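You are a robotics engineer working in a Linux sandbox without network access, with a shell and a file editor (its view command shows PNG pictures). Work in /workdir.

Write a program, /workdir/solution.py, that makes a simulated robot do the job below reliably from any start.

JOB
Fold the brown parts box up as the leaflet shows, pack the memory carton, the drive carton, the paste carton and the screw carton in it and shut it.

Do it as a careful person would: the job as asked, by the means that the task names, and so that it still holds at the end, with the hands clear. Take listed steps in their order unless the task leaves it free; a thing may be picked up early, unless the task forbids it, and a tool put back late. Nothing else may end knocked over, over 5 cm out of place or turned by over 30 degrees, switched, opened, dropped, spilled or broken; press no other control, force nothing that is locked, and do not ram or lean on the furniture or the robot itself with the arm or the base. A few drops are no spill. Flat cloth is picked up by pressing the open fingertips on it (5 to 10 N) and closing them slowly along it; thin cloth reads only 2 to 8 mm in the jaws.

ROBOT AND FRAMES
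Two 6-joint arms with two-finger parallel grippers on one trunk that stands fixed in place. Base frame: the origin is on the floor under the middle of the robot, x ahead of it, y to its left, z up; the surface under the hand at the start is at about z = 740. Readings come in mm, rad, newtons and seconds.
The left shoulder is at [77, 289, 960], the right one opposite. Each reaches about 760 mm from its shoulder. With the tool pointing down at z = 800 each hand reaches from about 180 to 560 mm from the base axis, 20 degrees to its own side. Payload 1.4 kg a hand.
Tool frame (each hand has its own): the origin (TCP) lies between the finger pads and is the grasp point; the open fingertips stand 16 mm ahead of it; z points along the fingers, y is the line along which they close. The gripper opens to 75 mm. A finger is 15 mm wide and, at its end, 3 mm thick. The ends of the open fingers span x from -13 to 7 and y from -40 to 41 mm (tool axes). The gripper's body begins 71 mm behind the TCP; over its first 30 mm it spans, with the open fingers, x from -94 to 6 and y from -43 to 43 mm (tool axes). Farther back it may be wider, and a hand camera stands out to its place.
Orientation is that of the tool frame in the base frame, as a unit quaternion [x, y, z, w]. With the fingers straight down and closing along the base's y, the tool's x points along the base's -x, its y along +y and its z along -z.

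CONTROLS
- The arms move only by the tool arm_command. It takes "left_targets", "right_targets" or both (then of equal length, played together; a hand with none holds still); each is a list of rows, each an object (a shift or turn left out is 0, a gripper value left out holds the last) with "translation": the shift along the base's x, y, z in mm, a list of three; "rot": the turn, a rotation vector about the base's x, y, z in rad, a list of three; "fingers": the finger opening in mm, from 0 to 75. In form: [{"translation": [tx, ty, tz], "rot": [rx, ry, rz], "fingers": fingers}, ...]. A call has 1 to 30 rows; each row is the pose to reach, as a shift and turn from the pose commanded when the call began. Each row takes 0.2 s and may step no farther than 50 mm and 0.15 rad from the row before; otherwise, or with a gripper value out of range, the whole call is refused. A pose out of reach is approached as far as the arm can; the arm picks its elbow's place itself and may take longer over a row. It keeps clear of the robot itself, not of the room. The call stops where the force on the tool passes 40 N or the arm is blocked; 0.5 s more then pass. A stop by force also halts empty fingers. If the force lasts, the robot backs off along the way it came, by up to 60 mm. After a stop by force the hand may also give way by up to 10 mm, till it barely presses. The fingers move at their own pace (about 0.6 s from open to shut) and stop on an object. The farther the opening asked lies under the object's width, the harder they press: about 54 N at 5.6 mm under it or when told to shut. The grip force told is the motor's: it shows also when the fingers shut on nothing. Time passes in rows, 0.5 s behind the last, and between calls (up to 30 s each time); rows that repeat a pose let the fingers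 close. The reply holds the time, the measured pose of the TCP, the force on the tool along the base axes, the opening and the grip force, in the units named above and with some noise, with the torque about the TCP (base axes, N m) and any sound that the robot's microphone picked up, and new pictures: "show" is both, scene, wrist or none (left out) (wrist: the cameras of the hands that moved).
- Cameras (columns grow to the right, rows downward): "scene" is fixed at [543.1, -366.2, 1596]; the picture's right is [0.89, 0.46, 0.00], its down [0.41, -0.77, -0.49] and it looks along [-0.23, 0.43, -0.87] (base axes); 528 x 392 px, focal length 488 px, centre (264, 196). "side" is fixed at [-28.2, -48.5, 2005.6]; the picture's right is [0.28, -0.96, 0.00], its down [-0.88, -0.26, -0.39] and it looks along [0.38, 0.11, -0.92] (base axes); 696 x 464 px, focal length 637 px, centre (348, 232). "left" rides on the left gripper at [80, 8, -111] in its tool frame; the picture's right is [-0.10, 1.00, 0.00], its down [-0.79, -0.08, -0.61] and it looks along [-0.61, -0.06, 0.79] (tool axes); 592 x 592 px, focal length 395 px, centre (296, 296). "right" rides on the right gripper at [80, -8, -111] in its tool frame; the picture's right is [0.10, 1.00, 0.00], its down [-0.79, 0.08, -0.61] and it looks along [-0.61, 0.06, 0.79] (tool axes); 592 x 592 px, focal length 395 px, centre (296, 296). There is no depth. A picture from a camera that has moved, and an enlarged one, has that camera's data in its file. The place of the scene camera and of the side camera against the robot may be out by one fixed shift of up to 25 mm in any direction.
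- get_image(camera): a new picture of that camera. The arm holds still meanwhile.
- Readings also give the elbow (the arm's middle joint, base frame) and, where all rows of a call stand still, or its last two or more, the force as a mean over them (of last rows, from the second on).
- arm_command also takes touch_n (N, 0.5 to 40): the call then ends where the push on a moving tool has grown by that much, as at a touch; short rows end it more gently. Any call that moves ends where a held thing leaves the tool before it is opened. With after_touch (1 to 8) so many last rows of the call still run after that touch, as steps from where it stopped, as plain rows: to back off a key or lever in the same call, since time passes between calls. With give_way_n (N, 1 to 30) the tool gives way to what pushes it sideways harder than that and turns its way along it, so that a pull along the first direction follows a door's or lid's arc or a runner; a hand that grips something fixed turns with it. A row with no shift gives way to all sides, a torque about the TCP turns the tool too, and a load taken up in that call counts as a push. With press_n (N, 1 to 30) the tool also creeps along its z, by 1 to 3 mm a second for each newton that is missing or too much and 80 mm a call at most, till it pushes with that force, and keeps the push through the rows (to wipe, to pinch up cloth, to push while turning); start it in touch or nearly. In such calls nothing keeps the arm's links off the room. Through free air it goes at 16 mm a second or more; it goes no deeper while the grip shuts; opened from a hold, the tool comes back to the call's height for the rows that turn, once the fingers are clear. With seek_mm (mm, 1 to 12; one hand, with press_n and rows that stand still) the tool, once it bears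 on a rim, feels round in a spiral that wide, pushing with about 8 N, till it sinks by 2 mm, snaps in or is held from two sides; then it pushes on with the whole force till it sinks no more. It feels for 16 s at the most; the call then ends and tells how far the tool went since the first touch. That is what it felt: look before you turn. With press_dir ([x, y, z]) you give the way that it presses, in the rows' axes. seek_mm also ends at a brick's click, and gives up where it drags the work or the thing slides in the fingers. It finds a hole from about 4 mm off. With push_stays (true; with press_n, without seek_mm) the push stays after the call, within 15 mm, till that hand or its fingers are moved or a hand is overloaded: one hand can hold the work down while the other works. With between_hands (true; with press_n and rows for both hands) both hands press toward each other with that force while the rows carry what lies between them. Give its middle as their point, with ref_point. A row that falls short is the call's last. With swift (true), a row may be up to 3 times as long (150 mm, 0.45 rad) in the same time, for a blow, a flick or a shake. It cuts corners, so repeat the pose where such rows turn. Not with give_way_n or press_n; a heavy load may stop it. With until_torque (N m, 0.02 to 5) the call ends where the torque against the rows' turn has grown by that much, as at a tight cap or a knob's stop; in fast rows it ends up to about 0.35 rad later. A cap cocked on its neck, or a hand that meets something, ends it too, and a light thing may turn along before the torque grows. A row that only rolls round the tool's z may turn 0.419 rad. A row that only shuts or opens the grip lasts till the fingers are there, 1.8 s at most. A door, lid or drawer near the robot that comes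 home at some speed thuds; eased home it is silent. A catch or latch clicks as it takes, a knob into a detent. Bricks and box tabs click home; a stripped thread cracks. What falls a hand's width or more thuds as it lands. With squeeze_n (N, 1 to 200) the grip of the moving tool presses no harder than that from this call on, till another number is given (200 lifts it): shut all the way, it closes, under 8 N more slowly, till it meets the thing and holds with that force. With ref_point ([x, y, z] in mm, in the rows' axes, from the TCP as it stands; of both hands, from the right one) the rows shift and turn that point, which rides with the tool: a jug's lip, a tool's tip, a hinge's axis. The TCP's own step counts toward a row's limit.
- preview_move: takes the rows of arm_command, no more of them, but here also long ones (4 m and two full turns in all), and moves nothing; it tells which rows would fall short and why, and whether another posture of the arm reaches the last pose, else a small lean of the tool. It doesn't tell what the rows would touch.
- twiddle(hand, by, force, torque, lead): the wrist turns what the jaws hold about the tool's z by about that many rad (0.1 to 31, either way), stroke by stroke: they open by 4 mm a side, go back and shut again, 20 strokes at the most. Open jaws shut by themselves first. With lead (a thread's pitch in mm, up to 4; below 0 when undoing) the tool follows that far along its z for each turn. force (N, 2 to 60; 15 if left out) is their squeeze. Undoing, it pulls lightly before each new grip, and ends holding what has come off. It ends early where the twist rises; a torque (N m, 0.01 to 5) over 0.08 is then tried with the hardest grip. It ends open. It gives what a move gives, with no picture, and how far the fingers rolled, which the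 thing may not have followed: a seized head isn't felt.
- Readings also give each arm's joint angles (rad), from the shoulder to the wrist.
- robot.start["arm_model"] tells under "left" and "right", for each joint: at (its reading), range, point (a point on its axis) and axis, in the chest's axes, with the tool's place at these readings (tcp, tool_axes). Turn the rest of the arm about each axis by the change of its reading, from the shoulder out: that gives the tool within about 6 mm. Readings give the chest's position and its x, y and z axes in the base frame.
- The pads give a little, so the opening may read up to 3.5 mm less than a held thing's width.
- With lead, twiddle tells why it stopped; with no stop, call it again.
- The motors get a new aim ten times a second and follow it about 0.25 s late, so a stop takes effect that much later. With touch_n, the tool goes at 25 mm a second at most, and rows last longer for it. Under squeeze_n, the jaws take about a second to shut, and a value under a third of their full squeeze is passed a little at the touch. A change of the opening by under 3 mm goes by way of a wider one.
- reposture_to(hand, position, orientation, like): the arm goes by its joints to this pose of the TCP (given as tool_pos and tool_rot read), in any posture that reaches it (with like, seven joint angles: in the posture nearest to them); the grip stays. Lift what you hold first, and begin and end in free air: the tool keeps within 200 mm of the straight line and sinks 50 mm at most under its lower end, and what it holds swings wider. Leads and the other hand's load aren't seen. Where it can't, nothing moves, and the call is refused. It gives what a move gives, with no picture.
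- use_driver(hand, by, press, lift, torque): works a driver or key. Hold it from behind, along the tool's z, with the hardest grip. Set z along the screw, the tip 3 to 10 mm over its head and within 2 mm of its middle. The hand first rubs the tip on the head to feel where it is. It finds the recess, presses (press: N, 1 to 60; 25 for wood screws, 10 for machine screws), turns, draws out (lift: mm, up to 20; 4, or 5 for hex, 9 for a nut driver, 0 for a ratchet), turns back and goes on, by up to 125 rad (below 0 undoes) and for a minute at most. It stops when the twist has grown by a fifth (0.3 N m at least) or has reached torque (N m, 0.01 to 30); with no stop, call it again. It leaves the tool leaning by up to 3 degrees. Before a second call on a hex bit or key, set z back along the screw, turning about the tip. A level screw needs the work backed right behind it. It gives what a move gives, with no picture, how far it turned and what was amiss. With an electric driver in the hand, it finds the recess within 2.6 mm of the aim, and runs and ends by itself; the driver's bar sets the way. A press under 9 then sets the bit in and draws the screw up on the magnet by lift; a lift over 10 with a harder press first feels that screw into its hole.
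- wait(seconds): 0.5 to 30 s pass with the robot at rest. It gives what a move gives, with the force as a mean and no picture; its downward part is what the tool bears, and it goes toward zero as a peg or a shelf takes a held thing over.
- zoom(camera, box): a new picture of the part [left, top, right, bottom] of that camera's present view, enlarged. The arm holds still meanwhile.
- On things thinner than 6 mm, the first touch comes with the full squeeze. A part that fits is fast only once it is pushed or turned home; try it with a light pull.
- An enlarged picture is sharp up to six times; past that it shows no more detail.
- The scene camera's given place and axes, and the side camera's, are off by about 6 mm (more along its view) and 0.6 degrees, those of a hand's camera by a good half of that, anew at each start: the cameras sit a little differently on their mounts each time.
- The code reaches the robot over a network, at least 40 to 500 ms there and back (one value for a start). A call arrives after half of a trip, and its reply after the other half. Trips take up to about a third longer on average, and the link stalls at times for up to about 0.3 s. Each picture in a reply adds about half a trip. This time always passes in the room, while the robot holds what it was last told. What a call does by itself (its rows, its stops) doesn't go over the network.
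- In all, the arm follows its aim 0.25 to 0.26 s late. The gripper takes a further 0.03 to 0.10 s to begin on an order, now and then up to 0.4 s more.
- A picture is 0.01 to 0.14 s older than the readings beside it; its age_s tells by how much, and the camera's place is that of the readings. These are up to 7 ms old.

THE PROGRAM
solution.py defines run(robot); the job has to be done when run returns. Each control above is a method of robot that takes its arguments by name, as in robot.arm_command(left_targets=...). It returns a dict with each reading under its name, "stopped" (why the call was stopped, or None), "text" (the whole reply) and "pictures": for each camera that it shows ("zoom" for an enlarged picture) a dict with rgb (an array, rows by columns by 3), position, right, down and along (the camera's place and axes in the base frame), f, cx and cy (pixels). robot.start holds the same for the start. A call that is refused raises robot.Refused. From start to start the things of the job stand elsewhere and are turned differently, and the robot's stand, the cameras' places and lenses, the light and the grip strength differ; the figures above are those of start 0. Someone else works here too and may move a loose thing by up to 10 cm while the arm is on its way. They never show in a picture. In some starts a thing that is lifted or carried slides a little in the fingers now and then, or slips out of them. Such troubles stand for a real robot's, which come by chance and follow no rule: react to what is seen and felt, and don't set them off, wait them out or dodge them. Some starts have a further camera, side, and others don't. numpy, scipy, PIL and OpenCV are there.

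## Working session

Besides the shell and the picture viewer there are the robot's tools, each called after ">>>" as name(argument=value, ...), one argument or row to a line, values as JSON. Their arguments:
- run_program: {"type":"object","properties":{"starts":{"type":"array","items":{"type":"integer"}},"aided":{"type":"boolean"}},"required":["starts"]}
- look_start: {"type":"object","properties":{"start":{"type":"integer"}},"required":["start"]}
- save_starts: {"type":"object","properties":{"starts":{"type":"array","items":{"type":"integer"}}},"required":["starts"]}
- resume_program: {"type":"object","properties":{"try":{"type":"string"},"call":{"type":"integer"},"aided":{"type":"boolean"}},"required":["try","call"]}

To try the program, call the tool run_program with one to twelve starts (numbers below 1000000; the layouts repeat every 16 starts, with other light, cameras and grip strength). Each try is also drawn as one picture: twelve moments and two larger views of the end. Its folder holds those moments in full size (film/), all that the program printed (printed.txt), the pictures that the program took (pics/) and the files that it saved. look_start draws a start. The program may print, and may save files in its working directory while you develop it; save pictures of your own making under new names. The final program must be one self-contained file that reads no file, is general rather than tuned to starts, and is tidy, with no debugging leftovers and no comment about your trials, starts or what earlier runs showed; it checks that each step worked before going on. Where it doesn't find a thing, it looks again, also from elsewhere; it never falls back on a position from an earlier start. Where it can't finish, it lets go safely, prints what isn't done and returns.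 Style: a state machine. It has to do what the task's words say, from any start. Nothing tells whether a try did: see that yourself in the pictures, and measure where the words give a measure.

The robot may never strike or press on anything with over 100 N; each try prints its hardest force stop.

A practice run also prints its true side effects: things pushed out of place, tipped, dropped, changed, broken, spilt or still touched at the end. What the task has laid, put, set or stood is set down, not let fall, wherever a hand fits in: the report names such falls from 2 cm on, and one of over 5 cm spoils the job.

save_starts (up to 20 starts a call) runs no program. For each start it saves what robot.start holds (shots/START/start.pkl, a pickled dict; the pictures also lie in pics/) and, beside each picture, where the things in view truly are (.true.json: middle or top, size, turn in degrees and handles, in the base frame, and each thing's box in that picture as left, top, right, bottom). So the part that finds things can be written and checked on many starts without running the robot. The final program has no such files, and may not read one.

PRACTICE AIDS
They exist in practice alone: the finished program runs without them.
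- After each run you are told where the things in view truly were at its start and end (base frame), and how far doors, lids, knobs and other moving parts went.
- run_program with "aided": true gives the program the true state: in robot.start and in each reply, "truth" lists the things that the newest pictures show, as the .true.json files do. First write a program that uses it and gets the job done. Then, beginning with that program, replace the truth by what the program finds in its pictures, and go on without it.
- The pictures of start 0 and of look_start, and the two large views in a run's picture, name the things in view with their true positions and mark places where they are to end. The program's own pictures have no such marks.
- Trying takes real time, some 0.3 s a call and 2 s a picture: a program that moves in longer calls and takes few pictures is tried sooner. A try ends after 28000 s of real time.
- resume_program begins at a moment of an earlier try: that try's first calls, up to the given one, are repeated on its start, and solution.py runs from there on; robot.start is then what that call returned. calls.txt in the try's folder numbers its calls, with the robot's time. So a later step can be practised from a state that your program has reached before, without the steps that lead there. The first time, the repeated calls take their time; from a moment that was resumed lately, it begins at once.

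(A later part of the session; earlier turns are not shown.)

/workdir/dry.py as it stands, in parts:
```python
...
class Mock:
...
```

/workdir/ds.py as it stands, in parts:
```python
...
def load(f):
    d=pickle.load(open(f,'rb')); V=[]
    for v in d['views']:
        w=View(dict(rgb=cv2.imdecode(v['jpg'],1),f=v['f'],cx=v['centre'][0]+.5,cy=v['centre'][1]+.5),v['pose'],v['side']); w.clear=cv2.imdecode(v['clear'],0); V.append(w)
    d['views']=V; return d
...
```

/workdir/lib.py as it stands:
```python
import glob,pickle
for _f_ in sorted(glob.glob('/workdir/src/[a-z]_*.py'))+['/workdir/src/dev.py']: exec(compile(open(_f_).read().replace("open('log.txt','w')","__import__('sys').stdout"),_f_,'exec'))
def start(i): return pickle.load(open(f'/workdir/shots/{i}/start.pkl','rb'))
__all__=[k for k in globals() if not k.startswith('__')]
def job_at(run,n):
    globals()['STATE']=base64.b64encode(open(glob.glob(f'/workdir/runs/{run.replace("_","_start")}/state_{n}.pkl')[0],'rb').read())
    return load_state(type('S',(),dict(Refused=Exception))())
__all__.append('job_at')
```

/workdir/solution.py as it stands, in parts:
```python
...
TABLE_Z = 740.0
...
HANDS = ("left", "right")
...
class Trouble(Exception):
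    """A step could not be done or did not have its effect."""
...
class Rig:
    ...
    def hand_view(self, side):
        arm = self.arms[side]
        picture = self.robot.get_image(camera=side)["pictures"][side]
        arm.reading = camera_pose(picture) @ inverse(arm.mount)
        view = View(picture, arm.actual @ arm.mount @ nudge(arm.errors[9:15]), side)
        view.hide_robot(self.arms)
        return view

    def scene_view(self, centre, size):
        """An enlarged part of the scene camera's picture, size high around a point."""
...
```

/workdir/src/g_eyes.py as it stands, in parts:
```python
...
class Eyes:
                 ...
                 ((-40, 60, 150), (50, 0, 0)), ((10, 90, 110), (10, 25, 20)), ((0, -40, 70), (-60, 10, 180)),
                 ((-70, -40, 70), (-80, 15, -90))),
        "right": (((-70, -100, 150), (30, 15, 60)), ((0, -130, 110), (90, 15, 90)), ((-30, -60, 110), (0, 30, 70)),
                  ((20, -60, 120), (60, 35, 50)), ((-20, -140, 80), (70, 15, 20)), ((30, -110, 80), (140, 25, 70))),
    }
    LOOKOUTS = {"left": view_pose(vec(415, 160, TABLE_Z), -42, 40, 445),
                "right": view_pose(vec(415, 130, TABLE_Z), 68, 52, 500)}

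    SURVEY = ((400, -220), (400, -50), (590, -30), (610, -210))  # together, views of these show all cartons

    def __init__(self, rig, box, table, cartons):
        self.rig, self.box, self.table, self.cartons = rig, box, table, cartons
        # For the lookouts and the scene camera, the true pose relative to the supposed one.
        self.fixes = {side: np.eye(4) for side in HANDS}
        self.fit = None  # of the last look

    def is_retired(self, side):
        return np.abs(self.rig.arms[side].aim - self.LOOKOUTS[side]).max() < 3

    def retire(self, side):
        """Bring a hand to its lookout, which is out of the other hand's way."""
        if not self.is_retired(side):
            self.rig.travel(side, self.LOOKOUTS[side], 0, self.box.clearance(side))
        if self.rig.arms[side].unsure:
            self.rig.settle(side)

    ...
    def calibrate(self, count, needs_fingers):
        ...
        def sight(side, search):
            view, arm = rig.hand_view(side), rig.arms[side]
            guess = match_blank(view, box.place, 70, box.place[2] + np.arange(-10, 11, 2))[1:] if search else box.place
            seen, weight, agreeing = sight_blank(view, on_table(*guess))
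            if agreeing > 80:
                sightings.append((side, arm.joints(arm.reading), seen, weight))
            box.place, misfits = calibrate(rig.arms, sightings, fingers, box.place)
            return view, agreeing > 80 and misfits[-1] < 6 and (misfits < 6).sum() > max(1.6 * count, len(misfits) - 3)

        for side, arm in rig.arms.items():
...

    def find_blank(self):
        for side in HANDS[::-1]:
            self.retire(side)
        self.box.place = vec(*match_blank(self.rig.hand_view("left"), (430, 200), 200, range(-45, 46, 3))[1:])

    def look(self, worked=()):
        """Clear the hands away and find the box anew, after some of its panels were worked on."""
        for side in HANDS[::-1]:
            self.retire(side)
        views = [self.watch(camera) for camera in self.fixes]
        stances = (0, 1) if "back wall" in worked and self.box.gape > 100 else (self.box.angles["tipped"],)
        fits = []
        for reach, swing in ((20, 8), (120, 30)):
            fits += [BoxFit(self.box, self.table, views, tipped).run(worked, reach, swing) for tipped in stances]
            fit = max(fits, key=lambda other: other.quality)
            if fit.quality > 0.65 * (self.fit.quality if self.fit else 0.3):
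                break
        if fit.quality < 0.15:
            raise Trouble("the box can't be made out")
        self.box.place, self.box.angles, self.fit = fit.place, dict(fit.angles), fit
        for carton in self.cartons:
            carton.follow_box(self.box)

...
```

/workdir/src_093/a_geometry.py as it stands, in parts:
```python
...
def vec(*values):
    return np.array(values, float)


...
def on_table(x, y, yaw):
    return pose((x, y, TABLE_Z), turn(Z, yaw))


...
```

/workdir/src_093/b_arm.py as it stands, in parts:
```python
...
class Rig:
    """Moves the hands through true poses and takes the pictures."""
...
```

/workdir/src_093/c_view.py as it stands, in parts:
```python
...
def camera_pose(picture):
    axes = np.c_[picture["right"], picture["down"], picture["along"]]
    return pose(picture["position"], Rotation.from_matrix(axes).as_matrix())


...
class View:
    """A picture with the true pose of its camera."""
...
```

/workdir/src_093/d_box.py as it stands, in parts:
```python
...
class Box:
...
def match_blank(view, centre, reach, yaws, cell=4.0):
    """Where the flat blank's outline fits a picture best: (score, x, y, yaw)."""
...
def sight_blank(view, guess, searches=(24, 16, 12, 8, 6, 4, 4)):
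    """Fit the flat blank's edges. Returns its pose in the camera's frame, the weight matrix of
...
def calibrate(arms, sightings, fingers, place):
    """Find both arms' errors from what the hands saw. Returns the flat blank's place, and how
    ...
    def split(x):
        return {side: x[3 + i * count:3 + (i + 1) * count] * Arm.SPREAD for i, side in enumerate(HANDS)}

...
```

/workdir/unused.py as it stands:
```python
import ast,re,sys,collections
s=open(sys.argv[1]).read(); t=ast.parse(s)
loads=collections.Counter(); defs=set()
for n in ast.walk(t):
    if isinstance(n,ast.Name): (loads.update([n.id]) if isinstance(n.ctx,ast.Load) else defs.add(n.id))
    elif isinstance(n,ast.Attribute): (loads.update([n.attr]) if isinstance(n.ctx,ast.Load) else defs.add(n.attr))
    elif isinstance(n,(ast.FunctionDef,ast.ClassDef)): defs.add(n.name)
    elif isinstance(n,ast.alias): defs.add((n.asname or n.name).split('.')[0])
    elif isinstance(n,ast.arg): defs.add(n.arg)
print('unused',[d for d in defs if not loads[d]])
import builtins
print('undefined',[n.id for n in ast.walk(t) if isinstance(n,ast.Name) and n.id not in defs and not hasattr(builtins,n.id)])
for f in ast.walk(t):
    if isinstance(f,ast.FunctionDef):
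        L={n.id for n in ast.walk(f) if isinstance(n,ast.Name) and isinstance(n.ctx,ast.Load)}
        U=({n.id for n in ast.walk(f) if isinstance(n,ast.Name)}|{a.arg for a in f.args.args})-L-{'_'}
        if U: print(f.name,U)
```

```bash
cd /workdir && sed -n 1,45p src/a_geometry.py && cat src/i_pack.py
```

```text
"""Fold the brown parts box, pack the four cartons in it and shut it.

Job is the state machine; its states follow the leaflet. Folder and Packer do the work with the hands,
Eyes checks each step by fitting a model of the box to pictures, and Rig talks to the robot.

Lengths are in mm and angles in degrees, except joint angles and rotation vectors (rad).
A pose is a 4 x 4 matrix. "World" is the base frame with the table top at z = TABLE_Z.
"""
import math
import re
from collections import deque, namedtuple
from contextlib import contextmanager, suppress
from copy import copy
from functools import lru_cache, partial
from itertools import combinations, islice, product

import cv2
import numpy as np
from scipy.spatial import cKDTree
from scipy.spatial.transform import Rotation

TABLE_Z = 740.0
TIP = 16.0  # the fingertips stand this far ahead of the TCP
FINGERTIPS = (0.0, 0.0, TIP)
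FULL_GRIP = 200
HANDS = ("left", "right")
OTHER = {"left": "right", "right": "left"}
X, Y, Z = np.eye(3)
DOWN = np.diag([-1.0, 1.0, -1.0])


class Trouble(Exception):
    """A step could not be done or did not have its effect."""


# ---------------------------------------------------------------- geometry

def vec(*values):
    return np.array(values, float)


def unit(v):
    v = np.asarray(v, float)
    return v / (np.linalg.norm(v, axis=-1, keepdims=True) + 1e-12)

# ---------------------------------------------------------------- moving the cartons

# A way to take hold of a carton: the tool's pose in the carton's frame, the carton's width between
# the fingers, their opening as they come down, and how good the hold is.
Grip = namedtuple("Grip", "pose across opening merit")
# A move of a carton to a goal. With nothing between the fingers, it is dragged.
Move = namedtuple("Move", "carton grip goal")


class Packer:
    """Moves the cartons with the right hand: out of the folding's way, into reach, and into the box."""

    LEEWAY = 2.5  # the least gap between the gripper and anything else
    BODY = (180, 868)  # the hand's camera keeps ahead of this x or over this z, for the robot's own base
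    YARD = (470, -90)  # around here, between the box and the other things, a carton is easiest to take

    def __init__(self, rig, box, table, cartons, eyes):
        self.rig, self.box, self.table, self.cartons, self.eyes = rig, box, table, cartons, eyes
        self.arm = rig.arms["right"]

    def resting(self, place):
        """The pose of a carton at a place, which may be on the box's floor."""
        return on_table(*place) @ pose(CARD * Z * self.box.has(place))

    def obstacles(self, *absent):
        """A function that tells how far points are from all that stands on the table but these cartons."""
        card = self.box.cloud()
        card = cKDTree(apply(self.box.pose, card[card[:, 2] > 5]))
        things = [self.table] + [other for other in self.cartons if other not in absent and other.place is not None]
        return lambda points: np.min([card.query(points, distance_upper_bound=30)[0] - CARD / 2]
                                     + [thing.gaps(points) for thing in things], axis=0)

    def in_the_way(self, points, margin=0.0):
        """Which points lie where the blank will pass on its way to the bench, or where the hands fold it."""
        box = self.box
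        there = vec(*box.bench[:2], box.place[2])
        places = np.r_[np.linspace(box.place, there, 12), np.linspace(there, box.bench, 6)]
        swept = cKDTree(np.concatenate([apply(on_table(*place), EDGE_POINTS)[:, :2] for place in places]))
        aside, ahead = np.abs(points[..., 0] - box.bench[0]) - margin, box.bench[1] - points[..., 1] - margin
        return ((swept.query(points[..., :2], distance_upper_bound=30)[0] < 8 + margin)
                | (aside < 100) & (ahead < 195) | (aside < 165) & (ahead < 135))

    def blocking(self):
        return [carton for carton in self.cartons
                if carton.place is None or self.in_the_way(carton.footprints([carton.place])).any()]

    def leeway(self, tool, opening, gaps, room=0.1):
        """How near the gripper comes to anything at a pose and over it; 0 if it can't get there."""
        farther = pose(8 * level(heading(tool[:3, 3] - self.arm.base)) + 15 * Z) @ tool
        if min(self.arm.room(tool), self.arm.room(farther) + 0.05) < room:
            return 0.0
        cloud = apply(tool, gripper_cloud(opening))
        camera = apply(tool, gripper_solids(opening)[-1]).min(0)
        return min(gaps(np.r_[cloud, cloud[::4] + 30 * Z, cloud[::4] + 65 * Z]).min(), camera[2] - TABLE_Z - 12,
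                   max(camera[::2] - self.BODY))

    @staticmethod
    def holds(carton, leans=(-12, 0, 10, 20, 28, 35), yaws=(0, 180, 90, -90), backs=(0, 12), widest=50):
        """Ways to take a carton between the fingers, in the middle or toward the hand's back."""
        length, width, height = carton.size
        slack = 18 if carton.stowed is None else 12
        return [Grip(tip_at(max(11.5, height - 10) * Z - back * level(yaw), attitude(yaw, lean, yaw), (0, 0, TIP - 5)),
                     across, min(across + slack, 75), -abs(lean - 8) / 8 - across / 10 - back / 8)
                for yaw in yaws for across, along in [(length, width) if yaw % 180 else (width, length)]
                if across <= widest for lean in leans for back in np.minimum(backs, max(along / 2 - 13, 0))]

    def far_holds(self, carton):
        """The holds by a carton's near end that reach farthest."""
        return self.holds(carton, (20, 35, 41), backs=(24,), widest=60)

    def plan_transfer(self, carton, grips, goals, gaps):
        """The move that lifts a carton to the first of some goals that it can, with the best grip; or None."""
        def leeway(place, grip, opening):
            return self.leeway(self.resting(place) @ grip.pose, opening, gaps)

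        def merit(place, grip):
            return grip.merit - grip.pose[:3, 0] @ level(40 - place[2])

        grips = [(leeway(carton.place, grip, grip.opening), grip) for grip in grips]
        grips = [(taking, grip) for taking, grip in grips if taking > (self.LEEWAY if carton.stowed is None else 0)]
        for goal in goals if grips else ():
            plans = [(merit(place, grip) + min(taking, 8) + min(setting, 8), grip, place)
                     for place in (goal, goal + 180 * Z) for taking, grip in grips
                     for setting in [leeway(place, grip, grip.across + 7)]
                     if setting > 0 and leeway(place, grip, grip.across) > self.LEEWAY]
            if plans:
                return Move(carton, *max(plans, key=lambda plan: plan[0])[1:])
        return None

    def touches(self, carton):
        """Ways to set one finger on a carton, rolled onto its rubber pad, while the other hangs beside it."""
        length, _, height = carton.size
        outward = heading(carton.place - self.arm.base) - carton.place[2]
        for lean, along, swing in product((12, 25, 35, 41, 47, 52), (0, length / 2 - 14, 14 - length / 2),
                                          (5, 25, -15, 50, -35)):
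            point, yaw = vec(along, 0, height), outward + swing
            beside = (carton.corners(np.eye(4)) - point) @ level(yaw + 90)
            for opening, finger in sorted((round(10 - (finger * beside).min()), finger) for finger in (-1, 1)):
                if opening < 60:
                    rot = turn(level(yaw), 9 * finger) @ attitude(yaw, lean, yaw)
                    yield Grip(tip_at(point, rot, (6, finger * opening / 2, TIP)), 0, opening, 0)

    def plan_drag(self, carton, goals, gaps):
        """The move that draws a carton under a fingertip to the first of some goals that it can; or None."""
        def is_clear(grip, places):
            return all(self.leeway(on_table(*place) @ grip.pose, grip.opening, gaps) > self.LEEWAY for place in places)

        grips = deque(islice((grip for grip in self.touches(carton) if is_clear(grip, [carton.place])), 10))
        grips.rotate(-3 * sum(np.linalg.norm((former - carton.place)[:2]) < 15 for former in carton.former))
        card = self.box.cloud()
        flat_card = cKDTree(apply(self.box.pose, card[card[:, 2] < 5])[:, :2])
        for goal in goals if grips and carton.stowed is None else ():
            length = np.linalg.norm(goal - carton.place)
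            ways = np.linspace(0, length, int(length / 6) + 2)
            prints = carton.footprints(carton.place + ways[:, None] * unit(goal - carton.place))
            passing = np.minimum(gaps(prints), flat_card.query(prints[..., :2])[0]).min(1)
            for grip in grips if (passing >= np.minimum(6, passing[0] - 0.5 + ways / 8)).all() else ():
                if is_clear(grip, np.linspace(goal, carton.place, 6)[:-1]):
                    return Move(carton, grip, goal)
        return None

    def is_handy(self, carton, place, gaps, leans=(10, 20)):
        """Whether a carton at this place could easily be gripped; by default, in a way that suits the box."""
        return any(self.leeway(on_table(*place) @ grip.pose, grip.opening, gaps, 0.17) > self.LEEWAY + 2.5
                   for grip in self.holds(carton, leans, (0, 180), (0,)))

    def plan_fetch(self, carton, gaps):
        """The shortest drag that brings a carton into the fingers' reach; None if it is there already."""
        def is_in_reach(place):
            return self.is_handy(carton, place, gaps, (41, 20))

        places = (carton.place + way * level(carton.place[2] + toward) for way in range(24, 160, 12)
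                  for toward in sorted(range(0, 360, 15), key=lambda toward: abs(sind(toward))))
        return None if is_in_reach(carton.place) else self.plan_drag(carton, filter(is_in_reach, places), gaps)

    def plan_laying(self, carton, gaps):
        """The drag that tips a carton down if it stands on its end."""
        places = [carton.place + (carton.size[2] + 5) * level(carton.place[2] + toward) for toward in (90, -90, 0, 180)]
        return self.plan_drag(carton, places, gaps) if carton.on_end else None

    def free_places(self, carton, gaps, lifted):
        """Places for a carton other than where it is or has been, the best first."""
        places = block(np.arange(self.table.edge + 35, 680, 12), np.arange(-290, 0, 10),
                       (0, 30, 60, 90) if lifted else carton.place[2:])
        ways = [np.linalg.norm((places - former)[:, :2], axis=1) for former in [carton.place] + carton.former]
        prints = carton.footprints(places)
        room = gaps(prints).min(1)
        free = (np.min(ways, 0) > 18) & (room > 7) & (self.box.locked or ~self.in_the_way(prints, 10).any(1))
        far = np.linalg.norm(places[:, :2] - self.arm.base[:2], axis=1).clip(430)
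        crosswise = np.abs(unit(places - carton.place) @ carton.pose[:3, 1])
        tipping = (crosswise * carton.size[2] > 0.75 * carton.size[1] - 4) & (not lifted)
        return places[free][np.argsort((0.05 * ways[0] + 0.2 * far + 30 * tipping - np.minimum(room, 20))[free])]

    def plan_shift(self, carton, handy, absent=(), spared=None):
        """The best move of a carton toward a free place, or a handy one, that leaves room for another move.

        A long drag may tip a carton over, so that comes last.
        """
        gaps = self.obstacles(carton, *absent)

        def goals(lifted):
            places = self.free_places(carton, gaps, lifted)
            if not handy:
                places = places[np.argsort(np.linalg.norm(places[:, :2] - self.YARD, axis=1) // 25, kind="stable")]
            if spared and len(places):
                places = places[~self.hinders(carton, places, spared)]
            yield from (place for place in places if not handy or self.is_handy(carton, place, gaps))

        return (self.plan_laying(carton, gaps)
                or self.plan_transfer(carton, self.holds(carton), goals(True), gaps)
                or self.plan_transfer(carton, self.far_holds(carton), goals(True), gaps)
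                or self.plan_fetch(carton, gaps) or self.plan_drag(carton, goals(False), gaps))

    @staticmethod
    def hinders(carton, places, move):
        """At which of some places a carton would be near the room that another one's move takes."""
        stops = np.linspace(move.carton.place, move.goal, 2 if move.grip.across else 16)
        hand = apply(move.grip.pose, gripper_cloud(move.grip.opening))
        taken = np.concatenate([*move.carton.footprints(stops), *(apply(on_table(*stop), hand) for stop in stops)])
        return np.isfinite(cKDTree(taken).query(carton.footprints(places), distance_upper_bound=21)[0]).any(1)

    def make_way(self, carton, plan):
        """Make the move that is planned for a carton, or else move one of the others out of its way.

        The plan is a function of the cartons that are to be taken as absent.
        """
        others = sorted((other for other in self.cartons if other is not carton and other.stowed is None),
                        key=lambda other: np.linalg.norm(other.place[:2] - carton.place[:2]))
        wishes = ((plan(absent), absent) for count in (1, 2, 3) for absent in combinations(others, count))
        least_moved = sorted([carton] + others, key=lambda some: len(some.former))
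        move = (plan(())
                or first(self.plan_shift(other, handy, spared=wish) for wish, absent in wishes if wish
                         for handy in (True, False) for other in absent if self.hinders(other, [other.place], wish)[0])
                or first(self.plan_shift(some, False) for some in least_moved))
        if not move:
            raise Trouble(f"there is no way to get at the {carton.name}")
        self.make(move)

    def make(self, move):
        move.carton.former.append(move.carton.place)
        (self.transfer if move.grip.across else self.drag)(*move)

    def clear(self):
        self.eyes.find_lost_cartons()
        for carton in sorted(self.blocking(), key=lambda carton: carton.place[1])[:1]:
            self.make_way(carton, lambda absent: (self.plan_shift(carton, True, absent)
                                                  or self.plan_shift(carton, False, absent)))

    def slots_for(self, carton, gaps):
        """Places at or near a carton's slot that leave room for it and the fingers, the best first."""
        grip = self.holds(carton, (22,), (0,), (0,))[0]
        fingers = apply(grip.pose, gripper_cloud(grip.across + 7))
        needed = np.r_[fingers[fingers[:, 2] < 55], carton.footprints([(0, 0, 0)])[0] - TABLE_Z * Z]
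        slots = []
        for offset in block(range(-12, 13, 3), range(-8, 9, 2), (0,)):
            u, v, yaw = carton.slot + offset
            place = vec(*apply(self.box.pose, (u, v, 0))[:2], self.box.place[2] + yaw)
            room = min(gaps(apply(self.resting(place), needed)).min(),
                       carton.margin(pose((u, v, CARD), turn(Z, yaw))) - 2)
            if room > 0.5:
                slots.append((np.linalg.norm(offset) / 4 - min(room, 4), place))
        return [place for _, place in sorted(slots, key=lambda slot: slot[0])[:5]]

    def plan_stowing(self, carton, absent=()):
        gaps = self.obstacles(carton, *absent)
        return self.plan_transfer(carton, self.holds(carton), self.slots_for(carton, gaps), gaps)

    def pack(self, carton):
        """One move toward having a carton in its slot. One that fell into the box is set down anew if it can be."""
        self.eyes.find_lost_cartons()
        if carton.is_inside():
            carton.dropped, astray = False, [carton] * carton.dropped
        elif carton.on_end or self.slots_for(carton, self.obstacles(carton)):
            astray = []
        else:
            astray = [other for other in self.cartons if other is not carton and other.stray > 4]
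        move = first(self.plan_stowing(other) for other in sorted(astray, key=lambda other: -other.stray))
        if move:
            self.make(move)
        elif not carton.is_inside():
            self.make_way(carton, lambda absent: (self.plan_stowing(carton, absent)
                                                  or self.plan_shift(carton, True, absent)))

    def check_contents(self):
        """Look into the box. A carton that doesn't show there, but on the table, is no longer packed."""
        unpacked = first(carton for carton in self.cartons if not carton.is_packed())
        if unpacked:
            self.pack(unpacked)
            return
        view = self.eyes.view_of(self.box.place, 30)
        for carton in self.cartons:
            former = carton.place, carton.stowed, carton.size
            if not self.eyes.spot(carton, carton.place, view):
                self.eyes.survey()
            if carton.place is None or carton.stowed is not None and not carton.is_inside():
                carton.place, carton.stowed, carton.size = former

    def feel(self, tool, height, aside):
        """Let a fingertip, or both, down from a pose onto a surface. Returns how much higher than thought it is."""
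        rig, arm = self.rig, self.arm
        spot = min(block((-5, 6), (aside * np.sign(tool[2, 1]),), (TIP,)), key=lambda corner: apply(tool, corner)[2])
        touching = pose((height - apply(tool, spot)[2]) * Z) @ tool
        rig.move({"right": [pose(20 * Z) @ tool]}, step=15)
        rig.move({"right": [touching, arm.pushing(pose(-6 * Z) @ touching, -2.5 * Z, spot)]}, step=6)
        felt = apply(blend(arm.actual, arm.aim, -0.17), spot)[2] - height
        rig.move({"right": [pose((felt + 6) * Z) @ touching]}, step=8)
        return felt

    def close_in(self, carton, grip):
        """Look at a carton from near by and feel for it. Returns the pose at which the hand meets it."""
        rig, expected, opening = self.rig, carton.place, grip.opening
        hover = max((rig.raised("right", self.resting(expected) @ grip.pose @ pose(-back * Z), up)
                     for back, up in ((65, 40), (30, 65), (0, 80))), key=lambda tool: min(self.arm.room(tool), 0.04))
        rig.travel("right", hover, opening, self.box.clearance("right"))
        if not self.eyes.spot(carton, expected, rig.hand_view("right")):
            raise Trouble(f"the {carton.name} is gone")
        if np.linalg.norm(shift_between(expected, carton.place)) > 15:
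            raise Trouble(f"the {carton.name} isn't where it was")
        resting = self.resting(expected + shift_between(expected, carton.place))
        sight = apply(resting, Z * carton.size) - (self.arm.actual @ self.arm.mount)[:3, 3]
        rig.travel("right", rig.raised("right", resting @ grip.pose, 62), opening, 0)
        carton.place = carton.stowed = None
        height, aside = (0, 0) if grip.across else (carton.size[2], opening / 2)
        felt = self.feel(resting @ grip.pose, resting[2, 3] + height, aside)
        if felt > 9:
            raise Trouble(f"the fingers came down on something by the {carton.name}")
        return pose(sight * felt / sight[2]) @ resting @ grip.pose

    def check_arrival(self, carton, goal):
        self.rig.lift("right", 55)
        if not self.eyes.spot(carton, goal):
            raise Trouble(f"the {carton.name} isn't where it was put")

    def transfer(self, carton, grip, goal):
        """Lift a carton, carry it as low as may be and set it down."""
        rig, setting = self.rig, self.resting(goal) @ grip.pose
        taking = self.close_in(carton, grip)
        rig.move({"right": [taking]})
        rig.move({"right": [0]}, squeeze_n=25)
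        if abs(self.arm.width + 1 - grip.across) > 4:
            raise Trouble(f"the fingers missed the {carton.name}")

        def safely(low):
            tips = apply(low, [FINGERTIPS])
            to_box = np.linalg.norm((np.abs(apply(inverse(self.box.pose), tips)[0, :2]) - (87, 72)).clip(0))
            nearest = min(self.table.distances_at(tips)[1][0], to_box if self.box.angles["front wall"] > 45 else np.inf)
            return rig.raised("right", low, np.interp(nearest, (65, 110), (34, 0)))

        begin, end = (rig.raised("right", low, 32) for low in (taking, setting))
        way = [safely(low) for low in [begin] + rig.swing_way("right", begin, end)]
        carton.dropped = True
        try:
            rig.move({"right": [pose(10 * Z) @ taking] + way + [pose(20 * Z) @ setting]}, step=20, laden=True)
        except Trouble:
            if self.arm.width > grip.across - 5:
                rig.travel("right", taking, height=80)
            raise
        rig.move({"right": [pose(-Z) @ setting]}, step=5, laden=True)
        carton.dropped = self.arm.width < grip.across - 5
        rig.move({"right": [grip.across + 7]})
        self.check_arrival(carton, goal)

    def drag(self, carton, grip, goal):
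        """Draw a carton over the table under a fingertip."""
        rig, end = self.rig, on_table(*goal) @ grip.pose
        begin = self.close_in(carton, grip)
        end[2, 3] = begin[2, 3]
        onward = unit(end[:3, 3] - begin[:3, 3])
        across = on_table(*goal)[:3, 1]
        # Pressed behind its middle, a narrow carton doesn't tip over.
        behind = pose(-across * (onward @ across) * (carton.size[1] / 4 - 3))
        begin, end = behind @ pose(-3 * onward) @ begin, behind @ end

        def pressing(tool, up, press, pull):
            return rig.raised("right", self.arm.pushing(pose(up * Z) @ tool, pull * onward - press * Z), 0)

        rig.move({"right": [pressing(begin, 6, 0, 0), pressing(begin, 0, 0, 0), pressing(begin, -2, 5, 0)]}, step=6)
        rig.move({"right": [pressing(begin, -2.5, 5, 1.8), pressing(end, -2.5, 5, 1.8)]}, step=11)
        aim = end
        for _ in range(2):
            short = (apply(end, FINGERTIPS) - apply(self.arm.actual, FINGERTIPS)) * (1, 1, 0)
            aim = pose(short.clip(-18, 18)) @ aim
            if short @ onward > 5 and self.arm.room(pressing(aim, -2.5, 5, 1.8)) > 0:
                rig.move({"right": [pressing(aim, -2.5, 5, 1.8)]}, step=6)
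        self.check_arrival(carton, goal)
```

```bash
cd /workdir && cat src/f_table.py
```

```text
# ---------------------------------------------------------------- the cartons and the table

BEARINGS = np.array([level(angle)[:2] for angle in range(0, 360, 10)])


def tint(colour, rgb):
    """How strongly each pixel has a colour, from about 0 to 0.3."""
    # Card in deep shadow is as orange as the paste carton, only darker.
    red, green, blue = cv2.split(rgb / (rgb.sum(2, keepdims=True) + 30).clip(220 * (colour == "orange")))
    return {"green": green - np.maximum(red, blue), "blue": blue - (red + green) / 2 - 0.02,
            "orange": np.minimum(red - green, 2 * (green - blue)) - 0.03, "white": rgb.min(2) / 1000}[colour]


def fit_block(hull, eye, size):
    """Fit a block that rests on the table to its outline, as cast on the table from the eye.
    Returns the misfit and the block's x, y and yaw."""
    yaws = np.arange(0, 180, 1.5)
    axes = np.stack([np.c_[cosd(yaws), sind(yaws)], np.c_[-sind(yaws), cosd(yaws)]], 1)
    corners = (vec((1, 1), (-1, 1), (-1, -1), (1, -1)) * size[:2] / 2) @ axes
    scale = (eye[2] - TABLE_Z) / (eye[2] - TABLE_Z - size[2])
    extent = (hull @ BEARINGS.T).max(0)
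    top = (scale * corners @ BEARINGS.T).max(1)
    feet = (corners + (eye[:2] - hull.mean(0)) * (1 - 1 / scale)) @ BEARINGS.T
    # A side face may be too dark to show.
    outlines = [top, np.maximum(top, feet.max(1))] + [np.maximum(top, feet[:, [k - 1, k]].max(1)) for k in range(4)]
    miss = extent - np.array(outlines)
    middle = miss @ BEARINGS * 2 / len(BEARINGS)
    miss -= middle @ BEARINGS.T
    misfit = np.hypot(miss.std(2), 0.4 * miss.mean(2))
    best = np.unravel_index(misfit.argmin(), misfit.shape)
    return misfit[best], vec(*(eye[:2] + (middle[best] - eye[:2]) / scale), yaws[best[1]])


class Carton:
    """A carton, its place (x, y, yaw) if known, and its slot in the box frame."""

    MISFIT = 1.6  # the most by which its outline in a picture may differ from a block's

    def __init__(self, name, colour, size, slot):
        self.name, self.colour, self.slot = name, colour, slot
        self.size = vec(*size)  # length, width and height as it rests
        self.rests = [self.size[order] for order in ([0, 1, 2], [0, 2, 1], [1, 2, 0])]
        self.place = None
        self.former = []  # the places from which it has been moved
        self.stowed = None  # its pose in the box frame, while it lies in the box
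        self.dropped = False  # it was lifted, and has not been set down since

    @property
    def pose(self):
        return on_table(*self.place)

    @property
    def on_end(self):
        return self.size.argmax() == 2

    def corners(self, where):
        return apply(where, block((-0.5, 0.5), (-0.5, 0.5), (0, 1)) * self.size)

    def margin(self, where):
        """How far the carton, at a pose in the box frame, is from where the lid, its wings and its flap come down."""
        u, v, z = self.corners(where).T
        return min(76 - np.abs(u).max(), v.min() + 57, 70 - v.max(), 44 - z.max())

    def is_inside(self):
        return self.stowed is not None and bool(self.margin(self.stowed) > 0)

    @property
    def stray(self):
        """How far from its slot it lies, if it is in the box."""
        if self.stowed is None:
            return 0.0
        return np.linalg.norm(shift_between(self.slot, vec(*self.stowed[:2, 3], heading(self.stowed[:, 0]))))

    def is_packed(self):
        return self.is_inside() and not self.dropped

    def note_box(self, box):
        self.stowed = inverse(box.pose) @ self.pose if self.place is not None and box.has(self.place) else None

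    def follow_box(self, box):
        if self.stowed is not None:
            where = box.pose @ self.stowed
            self.place = vec(*where[:2, 3], heading(where[:, 0]))

    def gaps(self, points):
        beyond = np.abs(apply(inverse(self.pose), points) - Z * self.size / 2) - self.size / 2
        return np.linalg.norm(beyond.clip(0), axis=-1)

    def footprints(self, places):
        """Points all over the carton's waist, for each of some places."""
        waist = block(np.linspace(-0.5, 0.5, 9), np.linspace(-0.5, 0.5, 4), (0.5,)) * self.size
        x, y, yaw = np.array(places).T[..., None]
        return np.stack([x + waist[:, 0] * cosd(yaw) - waist[:, 1] * sind(yaw),
                         y + waist[:, 0] * sind(yaw) + waist[:, 1] * cosd(yaw), 0 * x + waist[:, 2] + TABLE_Z], -1)

    def sightings(self, view, centre, reach, cell=1.0):
        """The patches of a view that may be this carton, as (misfit, place, size)."""
        span = np.arange(-reach, reach, cell)
        rgb, seen = view.from_above(view.smooth, centre[0] + span, centre[1] + span, TABLE_Z)
        strength, square = tint(self.colour, rgb), np.ones((3, 3), np.uint8)
        seen[[0, -1]] = seen[:, [0, -1]] = False
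        for least in np.geomspace(0.03, 0.24, 20):
            patches = cv2.morphologyEx(((strength > least) & seen).astype(np.uint8), cv2.MORPH_CLOSE, square)
            for contour in cv2.findContours(patches, cv2.RETR_LIST, cv2.CHAIN_APPROX_SIMPLE)[0]:
                hull = cv2.convexHull(contour)
                if not 900 < cv2.contourArea(hull) * cell ** 2 < min(7000, 1.7 * cv2.contourArea(contour) * cell ** 2):
                    continue
                inside = cv2.fillConvexPoly(np.zeros_like(patches), hull, 1)
                ring = cv2.dilate(inside, square, iterations=4) > cv2.dilate(inside, square)
                (own, purest), around = np.percentile(strength[inside > 0], (70, 88)), np.median(strength[ring])
                if not seen[ring].all() or own < 1.22 * around or purest < 0.08 * (self.colour != "white"):
                    continue
                for doubt, size in zip((0, 0.5, 0.8), self.rests):
                    misfit, place = fit_block(centre[:2] + span[hull[:, 0]], view.pose[:3, 3], size)
                    yield misfit + doubt, place, size

    def find(self, views, centre, reach, edge):
        """Look for the carton within reach of a point, behind the table's edge. Its place is None if it isn't there."""
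        def doubt(sighting):
            """Less where the carton was expected, or where another view shows it too."""
            misfit, place, size, view = sighting
            others = [other[1:3] for other in sightings if other[3] is not view and other[0] < self.MISFIT]
            return misfit - any(np.linalg.norm(shift_between(there, place)) < 10 and np.array_equal(size, rest)
                                for there, rest in [(centre, self.size)] + others)

        sightings = [(misfit, place, size, view) for view in views
                     for misfit, place, size in self.sightings(view, centre, reach)
                     if misfit < self.MISFIT + 1 and place[0] > edge]
        best = min(sightings, key=doubt, default=None)
        self.place, self.size = best[1:3] if best and doubt(best) < self.MISFIT else (None, self.size)
        return self.place is not None


class Table:
    """Where the table top is bare, but for the box and the cartons, and where its front edge is."""

    CELL = 4.0
    XS, YS = np.arange(160, 880, CELL), np.arange(-420, 300, CELL)
    # The leaflets stand behind the table's front part. In it, only the nearest row of things is taken to be low.
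    LOW, ROW, FRONT_PART = 30.0, 105.0, 285.0

    def __init__(self):
        self.edge = 0.0
        self.distances = None

    def cells(self, points):
        return (points[..., :2] - (self.XS[0], self.YS[0])) / self.CELL

    def patches(self, view):
        """The cells that a view shows, those that have the table's colour, and those that are surely table."""
        layers, seen = view.from_above(np.dstack([view.brown, view.smooth.sum(2)]), self.XS, self.YS, TABLE_Z)
        brown, light = cv2.split(cv2.medianBlur(layers[..., [0, 1, 1]].copy(), 3))[:2]
        smooth = cv2.morphologyEx(layers[..., 1].copy(), cv2.MORPH_GRADIENT, np.ones((2, 2))) < 0.13 * light
        near = seen & (self.XS < max(self.edge, 240) + self.FRONT_PART)
        grey = near & (brown < 0.12)
        if not grey.any():
            return seen, grey, grey
        grey &= np.abs(brown - np.sort(brown[grey])[grey.sum() // 3]) < 0.02
        brown, light = brown - np.median(brown[grey]), light / np.median(light[grey])
        # Shadows are warmer than the lit table.
        grey = seen & (brown > -0.04) & (brown < np.interp(light, (0.5, 0.95), (0.11, 0.03))) & (light < 1.35)
        labels = cv2.connectedComponents(cv2.erode((grey & smooth).astype(np.uint8), np.ones((3, 3))))[1]
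        inner = np.isin(labels, labels[near & (labels > 0)])
        return seen, grey, grey & cv2.dilate(inner.astype(np.uint8), np.ones((5, 5)))

    def find_edge(self, views):
        steps = sum((grey[:, 4:] & (seen & ~grey)[:, :-4]).sum(0) - (grey[:, :-4] & seen[:, 4:]).sum(0)
                    for seen, grey, _ in map(self.patches, views))
        return self.XS[2 + np.convolve(steps, (1, 2, 2, 2, 1), "same")[:70].argmax()]

    def chart(self, views, known):
        """Map the table from some views. Known things, each given by its corners, count as bare table."""
        bare = np.max([self.patches(view)[2] for view in views], axis=0)
        for view in views:
            for corners in known:
                if view.shows(corners).any():
                    shade = self.cells(view.on_level(view.project(corners)[0], TABLE_Z))
                    cv2.fillConvexPoly(bare, cv2.convexHull(np.round(shade).astype(np.int32)), 1)
        self.measure(bare)

    def measure(self, bare):
        free = cv2.morphologyEx(bare, cv2.MORPH_CLOSE, np.ones((5, 5), np.uint8)) * (self.XS > self.edge)
        free = cv2.morphologyEx(free, cv2.MORPH_OPEN, np.ones((7, 7), np.uint8))
        front = (self.XS > self.edge) & (self.XS < self.edge + self.FRONT_PART)
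        nearest = self.YS[((1 - free[:, front]).sum(1) * self.CELL > 70) & (self.YS < -80)].max(initial=self.YS[0])
        low = (self.XS < self.edge + self.FRONT_PART) & (self.YS > nearest - self.ROW)[:, None]
        self.distances = self.CELL * np.dstack([(cv2.distanceTransform(room, cv2.DIST_L2, 5) - 0.75).clip(0, 100)
                                                for room in (free, free | low)])

    def distances_at(self, points):
        """How far the ground under some points is from any other thing, and from any tall one."""
        return np.moveaxis(View.sample(self.distances, self.cells(points)), -1, 0)

    def gaps(self, points):
        to_any, to_tall = self.distances_at(points)
        return np.minimum(to_tall, np.hypot(to_any, (points[..., 2] - TABLE_Z - self.LOW).clip(0)))

    def lies_behind(self, view, points):
        behind = view.on_level(view.project(points)[0], TABLE_Z)
        return (behind[:, 0] > self.edge + 3) & (behind[:, 1] < 450)
```

```bash
cd /workdir && cat > fb.py <<'P'
from lib import *
import json
def pic(p): return dict(json.load(open(p[:-3]+'json')),rgb=cv2.imread(p)[...,::-1].copy())
for r in sorted(glob.glob('runs/09[3]_start*')+glob.glob('runs/08[078]_start*')):
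    F=sorted(p for p in glob.glob(r+'/pics/*.png') if '/000_' not in p)
    z=next(i for i,p in enumerate(F) if 'zoom' in p); out=[]; P0=None
    for p in (F[0],F[z-1],F[z]):
        q=pic(p); v=View(q,camera_pose(q)); m=match_blank(v,(430,200),200,range(-45,46,3)); P0=vec(*m[1:]) if P0 is None else P0
        out.append(f"{p.split('_')[-1][0]} s{m[0]:.0f} a{sight_blank(v,on_table(*m[1:]))[2]} d{np.linalg.norm(P0-m[1:]):.0f}")
    print(r[-3:],*out,sep=' | ')
P
time python3 fb.py
```

```text
110 | l s327 a55 d0 | r s507 a243 d85 | z s430 a219 d83
111 | l s583 a217 d0 | r s734 a319 d21 | z s857 a354 d11
112 | l s316 a239 d0 | r s668 a291 d45 | z s678 a275 d40
113 | l s462 a236 d0 | r s468 a307 d41 | z s599 a224 d17
114 | l s338 a194 d0 | r s432 a238 d54 | z s562 a305 d65
115 | l s433 a201 d0 | r s553 a208 d35 | z s583 a218 d12
116 | l s321 a228 d0 | r s561 a326 d70 | z s976 a332 d57
117 | l s612 a222 d0 | r s517 a318 d31 | z s754 a277 d0
118 | l s313 a237 d0 | r s443 a293 d42 | z s878 a340 d36
119 | l s389 a172 d0 | r s592 a271 d20 | z s796 a281 d3
120 | l s503 a200 d0 | r s428 a264 d25 | z s553 a105 d63
121 | l s455 a177 d0 | r s377 a300 d43 | z s745 a327 d25
122 | l s473 a174 d0 | r s305 a287 d61 | z s462 a155 d5
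123 | l s483 a194 d0 | r s722 a308 d5 | z s935 a323 d36
124 | l s521 a196 d0 | r s482 a310 d38 | z s893 a323 d32
125 | l s485 a168 d0 | r s343 a180 d61 | z s575 a233 d7
126 | l s317 a57 d0 | r s482 a223 d73 | z s475 a260 d57
127 | l s460 a219 d0 | r s697 a292 d25 | z s868 a345 d23
128 | l s371 a240 d0 | r s739 a289 d40 | z s602 a193 d36
129 | l s437 a209 d0 | r s456 a289 d33 | z s693 a265 d6
130 | l s350 a194 d0 | r s412 a238 d59 | z s415 a238 d94
131 | l s420 a229 d0 | r s538 a211 d19 | z s461 a219 d18
132 | l s347 a248 d0 | r s508 a301 d61 | z s359 a153 d67
133 | l s560 a218 d0 | r s482 a310 d25 | z s825 a302 d32
134 | l s352 a236 d0 | r s424 a309 d64 | z s549 a200 d36
135 | l s408 a158 d0 | r s678 a263 d20 | z s658 a314 d49
136 | l s440 a178 d0 | r s363 a288 d22 | z s633 a284 d25
137 | l s493 a177 d0 | r s381 a323 d48 | z s565 a215 d5
138 | l s432 a179 d0 | r s319 a281 d47 | z s443 a175 d21
139 | l s584 a249 d0 | r s667 a323 d17 | z s804 a322 d14
143 | l s465 a234 d0 | r s684 a315 d20 | z s962 a351 d12
147 | l s425 a200 d0 | r s591 a225 d19 | z s448 a232 d36
150 | l s294 a237 d0 | r s425 a270 d36 | z s733 a272 d35
151 | l s423 a184 d0 | r s711 a260 d12 | z s736 a255 d6
152 | l s490 a165 d0 | r s425 a244 d28 | z s515 a264 d9
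153 | l s403 a201 d0 | r s333 a296 d54 | z s577 a243 d53
154 | l s462 a200 d0 | r s308 a296 d49 | z s552 a205 d13
155 | l s491 a225 d0 | r s727 a303 d5 | z s674 a347 d30
158 | l s344 a59 d0 | r s499 a248 d72 | z s815 a295 d78
159 | l s473 a239 d0 | r s730 a322 d29 | z s647 a348 d28
161 | l s481 a197 d0 | r s461 a284 d36 | z s728 a331 d28
163 | l s451 a168 d0 | r s554 a202 d29 | z s586 a206 d20
164 | l s321 a243 d0 | r s478 a316 d65 | z s992 a337 d45
165 | l s563 a228 d0 | r s517 a309 d24 | z s958 a333 d20
166 | l s361 a212 d0 | r s435 a301 d48 | z s612 a345 d37
167 | l s407 a186 d0 | r s620 a265 d23 | z s800 a309 d18
169 | l s501 a189 d0 | r s403 a308 d60 | z s760 a277 d9
182 | l s373 a207 d0 | r s426 a298 d45 | z s714 a285 d38
real	0m25.318s
user	0m24.826s
sys	0m0.327s
```

```bash
cd /workdir && python3 - <<'P'
p='src/g_eyes.py'; s=open(p).read()
old=s[s.index("    def find_blank(self):"):s.index("    def look(self, worked=()):")]
new='''    def find_blank(self):
        """Find the flat blank roughly, with the first camera that shows it well."""
        rig, middle = self.rig, vec(430, 200, TABLE_Z)
        for side in HANDS[::-1]:
            self.retire(side)
        for camera in ("left", "scene", "right"):
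            view = rig.hand_view(camera) if camera in HANDS else rig.scene_view(middle, 620)
            place = vec(*match_blank(view, middle, 200, range(-45, 46, 3))[1:])
            if sight_blank(view, on_table(*place))[2] > self.AGREEING:
                self.box.place = place
                return
        raise Trouble("the blank can't be seen")

'''
s=s.replace(old,new)
s=s.replace("""  # together, views of these show all cartons
""","""  # together, views of these show all cartons
    AGREEING = 80  # a sighting of the blank counts if more edge points than this agree with it
""")
s=s.replace("""            return view, agreeing > 80 and misfits[-1] < 6 and (misfits < 6).sum() > max(1.6 * count, len(misfits) - 3)
""","""            most_fit = (misfits < 6).sum() > max(1.6 * count, len(misfits) - 3)
            return view, agreeing > self.AGREEING and misfits[-1] < 6 and most_fit
""")
s=s.replace("agreeing > 80","agreeing > self.AGREEING")
open(p,'w').write(s)
P
grep -n "def calibrate(arms" -A45 src/*.py | grep -n "misfit\|return"; cat src/[a-z]_*.py > solution.py; python3 unused.py solution.py; awk 'length>120' solution.py; diff cand_093.py solution.py; cp solution.py cand_094.py
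python3 - <<'P'
from lib import *
import json
def pic(p): return dict(json.load(open(p[:-3]+'json')),rgb=cv2.imread(p)[...,::-1].copy())
for r in sorted(glob.glob('runs/093_start*')):
    q=pic(r+'/pics/000_scene.png'); v=View(q,camera_pose(q)); m=match_blank(v,vec(430,200,740),200,range(-45,46,3)); print(r[-3:],np.round(m),sight_blank(v,on_table(*m[1:]))[2],end='; ')
P
```

```text
7:src/d_box.py-256-        return {side: x[3 + i * count:3 + (i + 1) * count] * Arm.SPREAD for i, side in enumerate(HANDS)}
20:src/d_box.py-269-        return np.concatenate(out)
31:src/d_box.py-280-    return x[:3], size
unused ['_', '__init__']
undefined ['mishap']
1187c1187
<     LOOKOUTS = {"left": view_pose(vec(415, 160, TABLE_Z), -42, 37, 420),
---
>     LOOKOUTS = {"left": view_pose(vec(415, 160, TABLE_Z), -42, 40, 445),
1190a1191
>     AGREEING = 80  # a sighting of the blank counts if more edge points than this agree with it
1227c1228
<             if agreeing > 80:
---
>             if agreeing > self.AGREEING:
1230c1231,1232
<             return view, agreeing > 80 and misfits[-1] < 6 and (misfits < 6).sum() > max(1.6 * count, len(misfits) - 3)
---
>             most_fit = (misfits < 6).sum() > max(1.6 * count, len(misfits) - 3)
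>             return view, agreeing > self.AGREEING and misfits[-1] < 6 and most_fit
1263c1265
<             if agreeing > 80 or camera in HANDS:
---
>             if agreeing > self.AGREEING or camera in HANDS:
1268a1271,1272
>         """Find the flat blank roughly, with the first camera that shows it well."""
>         rig, middle = self.rig, vec(430, 200, TABLE_Z)
1271c1275,1281
<         self.box.place = vec(*match_blank(self.rig.hand_view("left"), (430, 200), 200, range(-45, 46, 3))[1:])
---
>         for camera in ("left", "scene", "right"):
>             view = rig.hand_view(camera) if camera in HANDS else rig.scene_view(middle, 620)
>             place = vec(*match_blank(view, middle, 200, range(-45, 46, 3))[1:])
>             if sight_blank(view, on_table(*place))[2] > self.AGREEING:
>                 self.box.place = place
>                 return
>         raise Trouble("the blank can't be seen")
154 [693. 434. 244.  21.] 293; 155 [549. 502. 140. -18.] 286; 158 [490. 386. 100.  18.] 226; 159 [745. 502. 164.   3.] 318; 161 [661. 430. 180. -12.] 301; 163 [604. 458. 168.   0.] 199; 164 [854. 422. 156.   3.] 327; 165 [831. 474. 204.   6.] 288; 166 [576. 522. 164.   0.] 317; 167 [766. 454. 280.  -3.] 284; 169 [790. 434. 208.   9.] 291; 182 [694. 498. 188.   0.] 276; 
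```

```bash
cd /workdir && sed -n 248,281p src/d_box.py; python3 - <<'P'
from dry import *
m=Mock(); m.start=start(4); rig=Rig(m)
p,s=calibrate(rig.arms,[],[],vec(400,200,0)); print(p,repr(s),(s<6).sum())
P
```

```text
def calibrate(arms, sightings, fingers, place):
    """Find both arms' errors from what the hands saw. Returns the flat blank's place, and how
    far each sighting is from agreeing with it."""
    count = len(Arm.SPREAD)

    def split(x):
        return {side: x[3 + i * count:3 + (i + 1) * count] * Arm.SPREAD for i, side in enumerate(HANDS)}

    def misses(x):
        errors, blank, out = split(x), on_table(*x[:3]), [x[3:], (x[:3] - place) / 100]
        for side, arm in arms.items():
            out.append((arm.true_pose(arm.joints(arm.home), errors[side]) - arm.home)[:3, 3] / 5)
        for side, width, rays in fingers:
            peaks = apply(inverse(arms[side].mount @ nudge(errors[side][9:15])), finger_peaks(width))
            out.append((peaks[:, :2] / peaks[:, 2:] - rays).ravel() / vec(0.002, 0.005, 0.002, 0.005))
        for side, q, seen, weight in sightings:
            arm, error = arms[side], errors[side]
            gap = inverse(arm.true_pose(q, error) @ arm.mount @ nudge(error[9:15])) @ blank @ inverse(seen)
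            out.append(weight @ six_of(gap))
        return np.concatenate(out)

    x = np.concatenate([place] + [arms[side].errors / Arm.SPREAD for side in HANDS])
    skip = len(x) + 6 + 4 * len(fingers)
    for tolerance in (100, 10, 4, 4):
        miss, slope = jacobian(misses, x)
        size = np.linalg.norm(miss[skip:].reshape(-1, 6), axis=1)
        weighted = slope.T * np.r_[np.ones(skip), np.repeat(1 / (1 + (size / tolerance) ** 2), 6)]
        x = x - np.linalg.solve(weighted @ slope, weighted @ miss)
    for side, errors in split(x).items():
        arms[side].errors = errors
    return x[:3], size

[400. 200.   0.] array([], dtype=float64) 0
```

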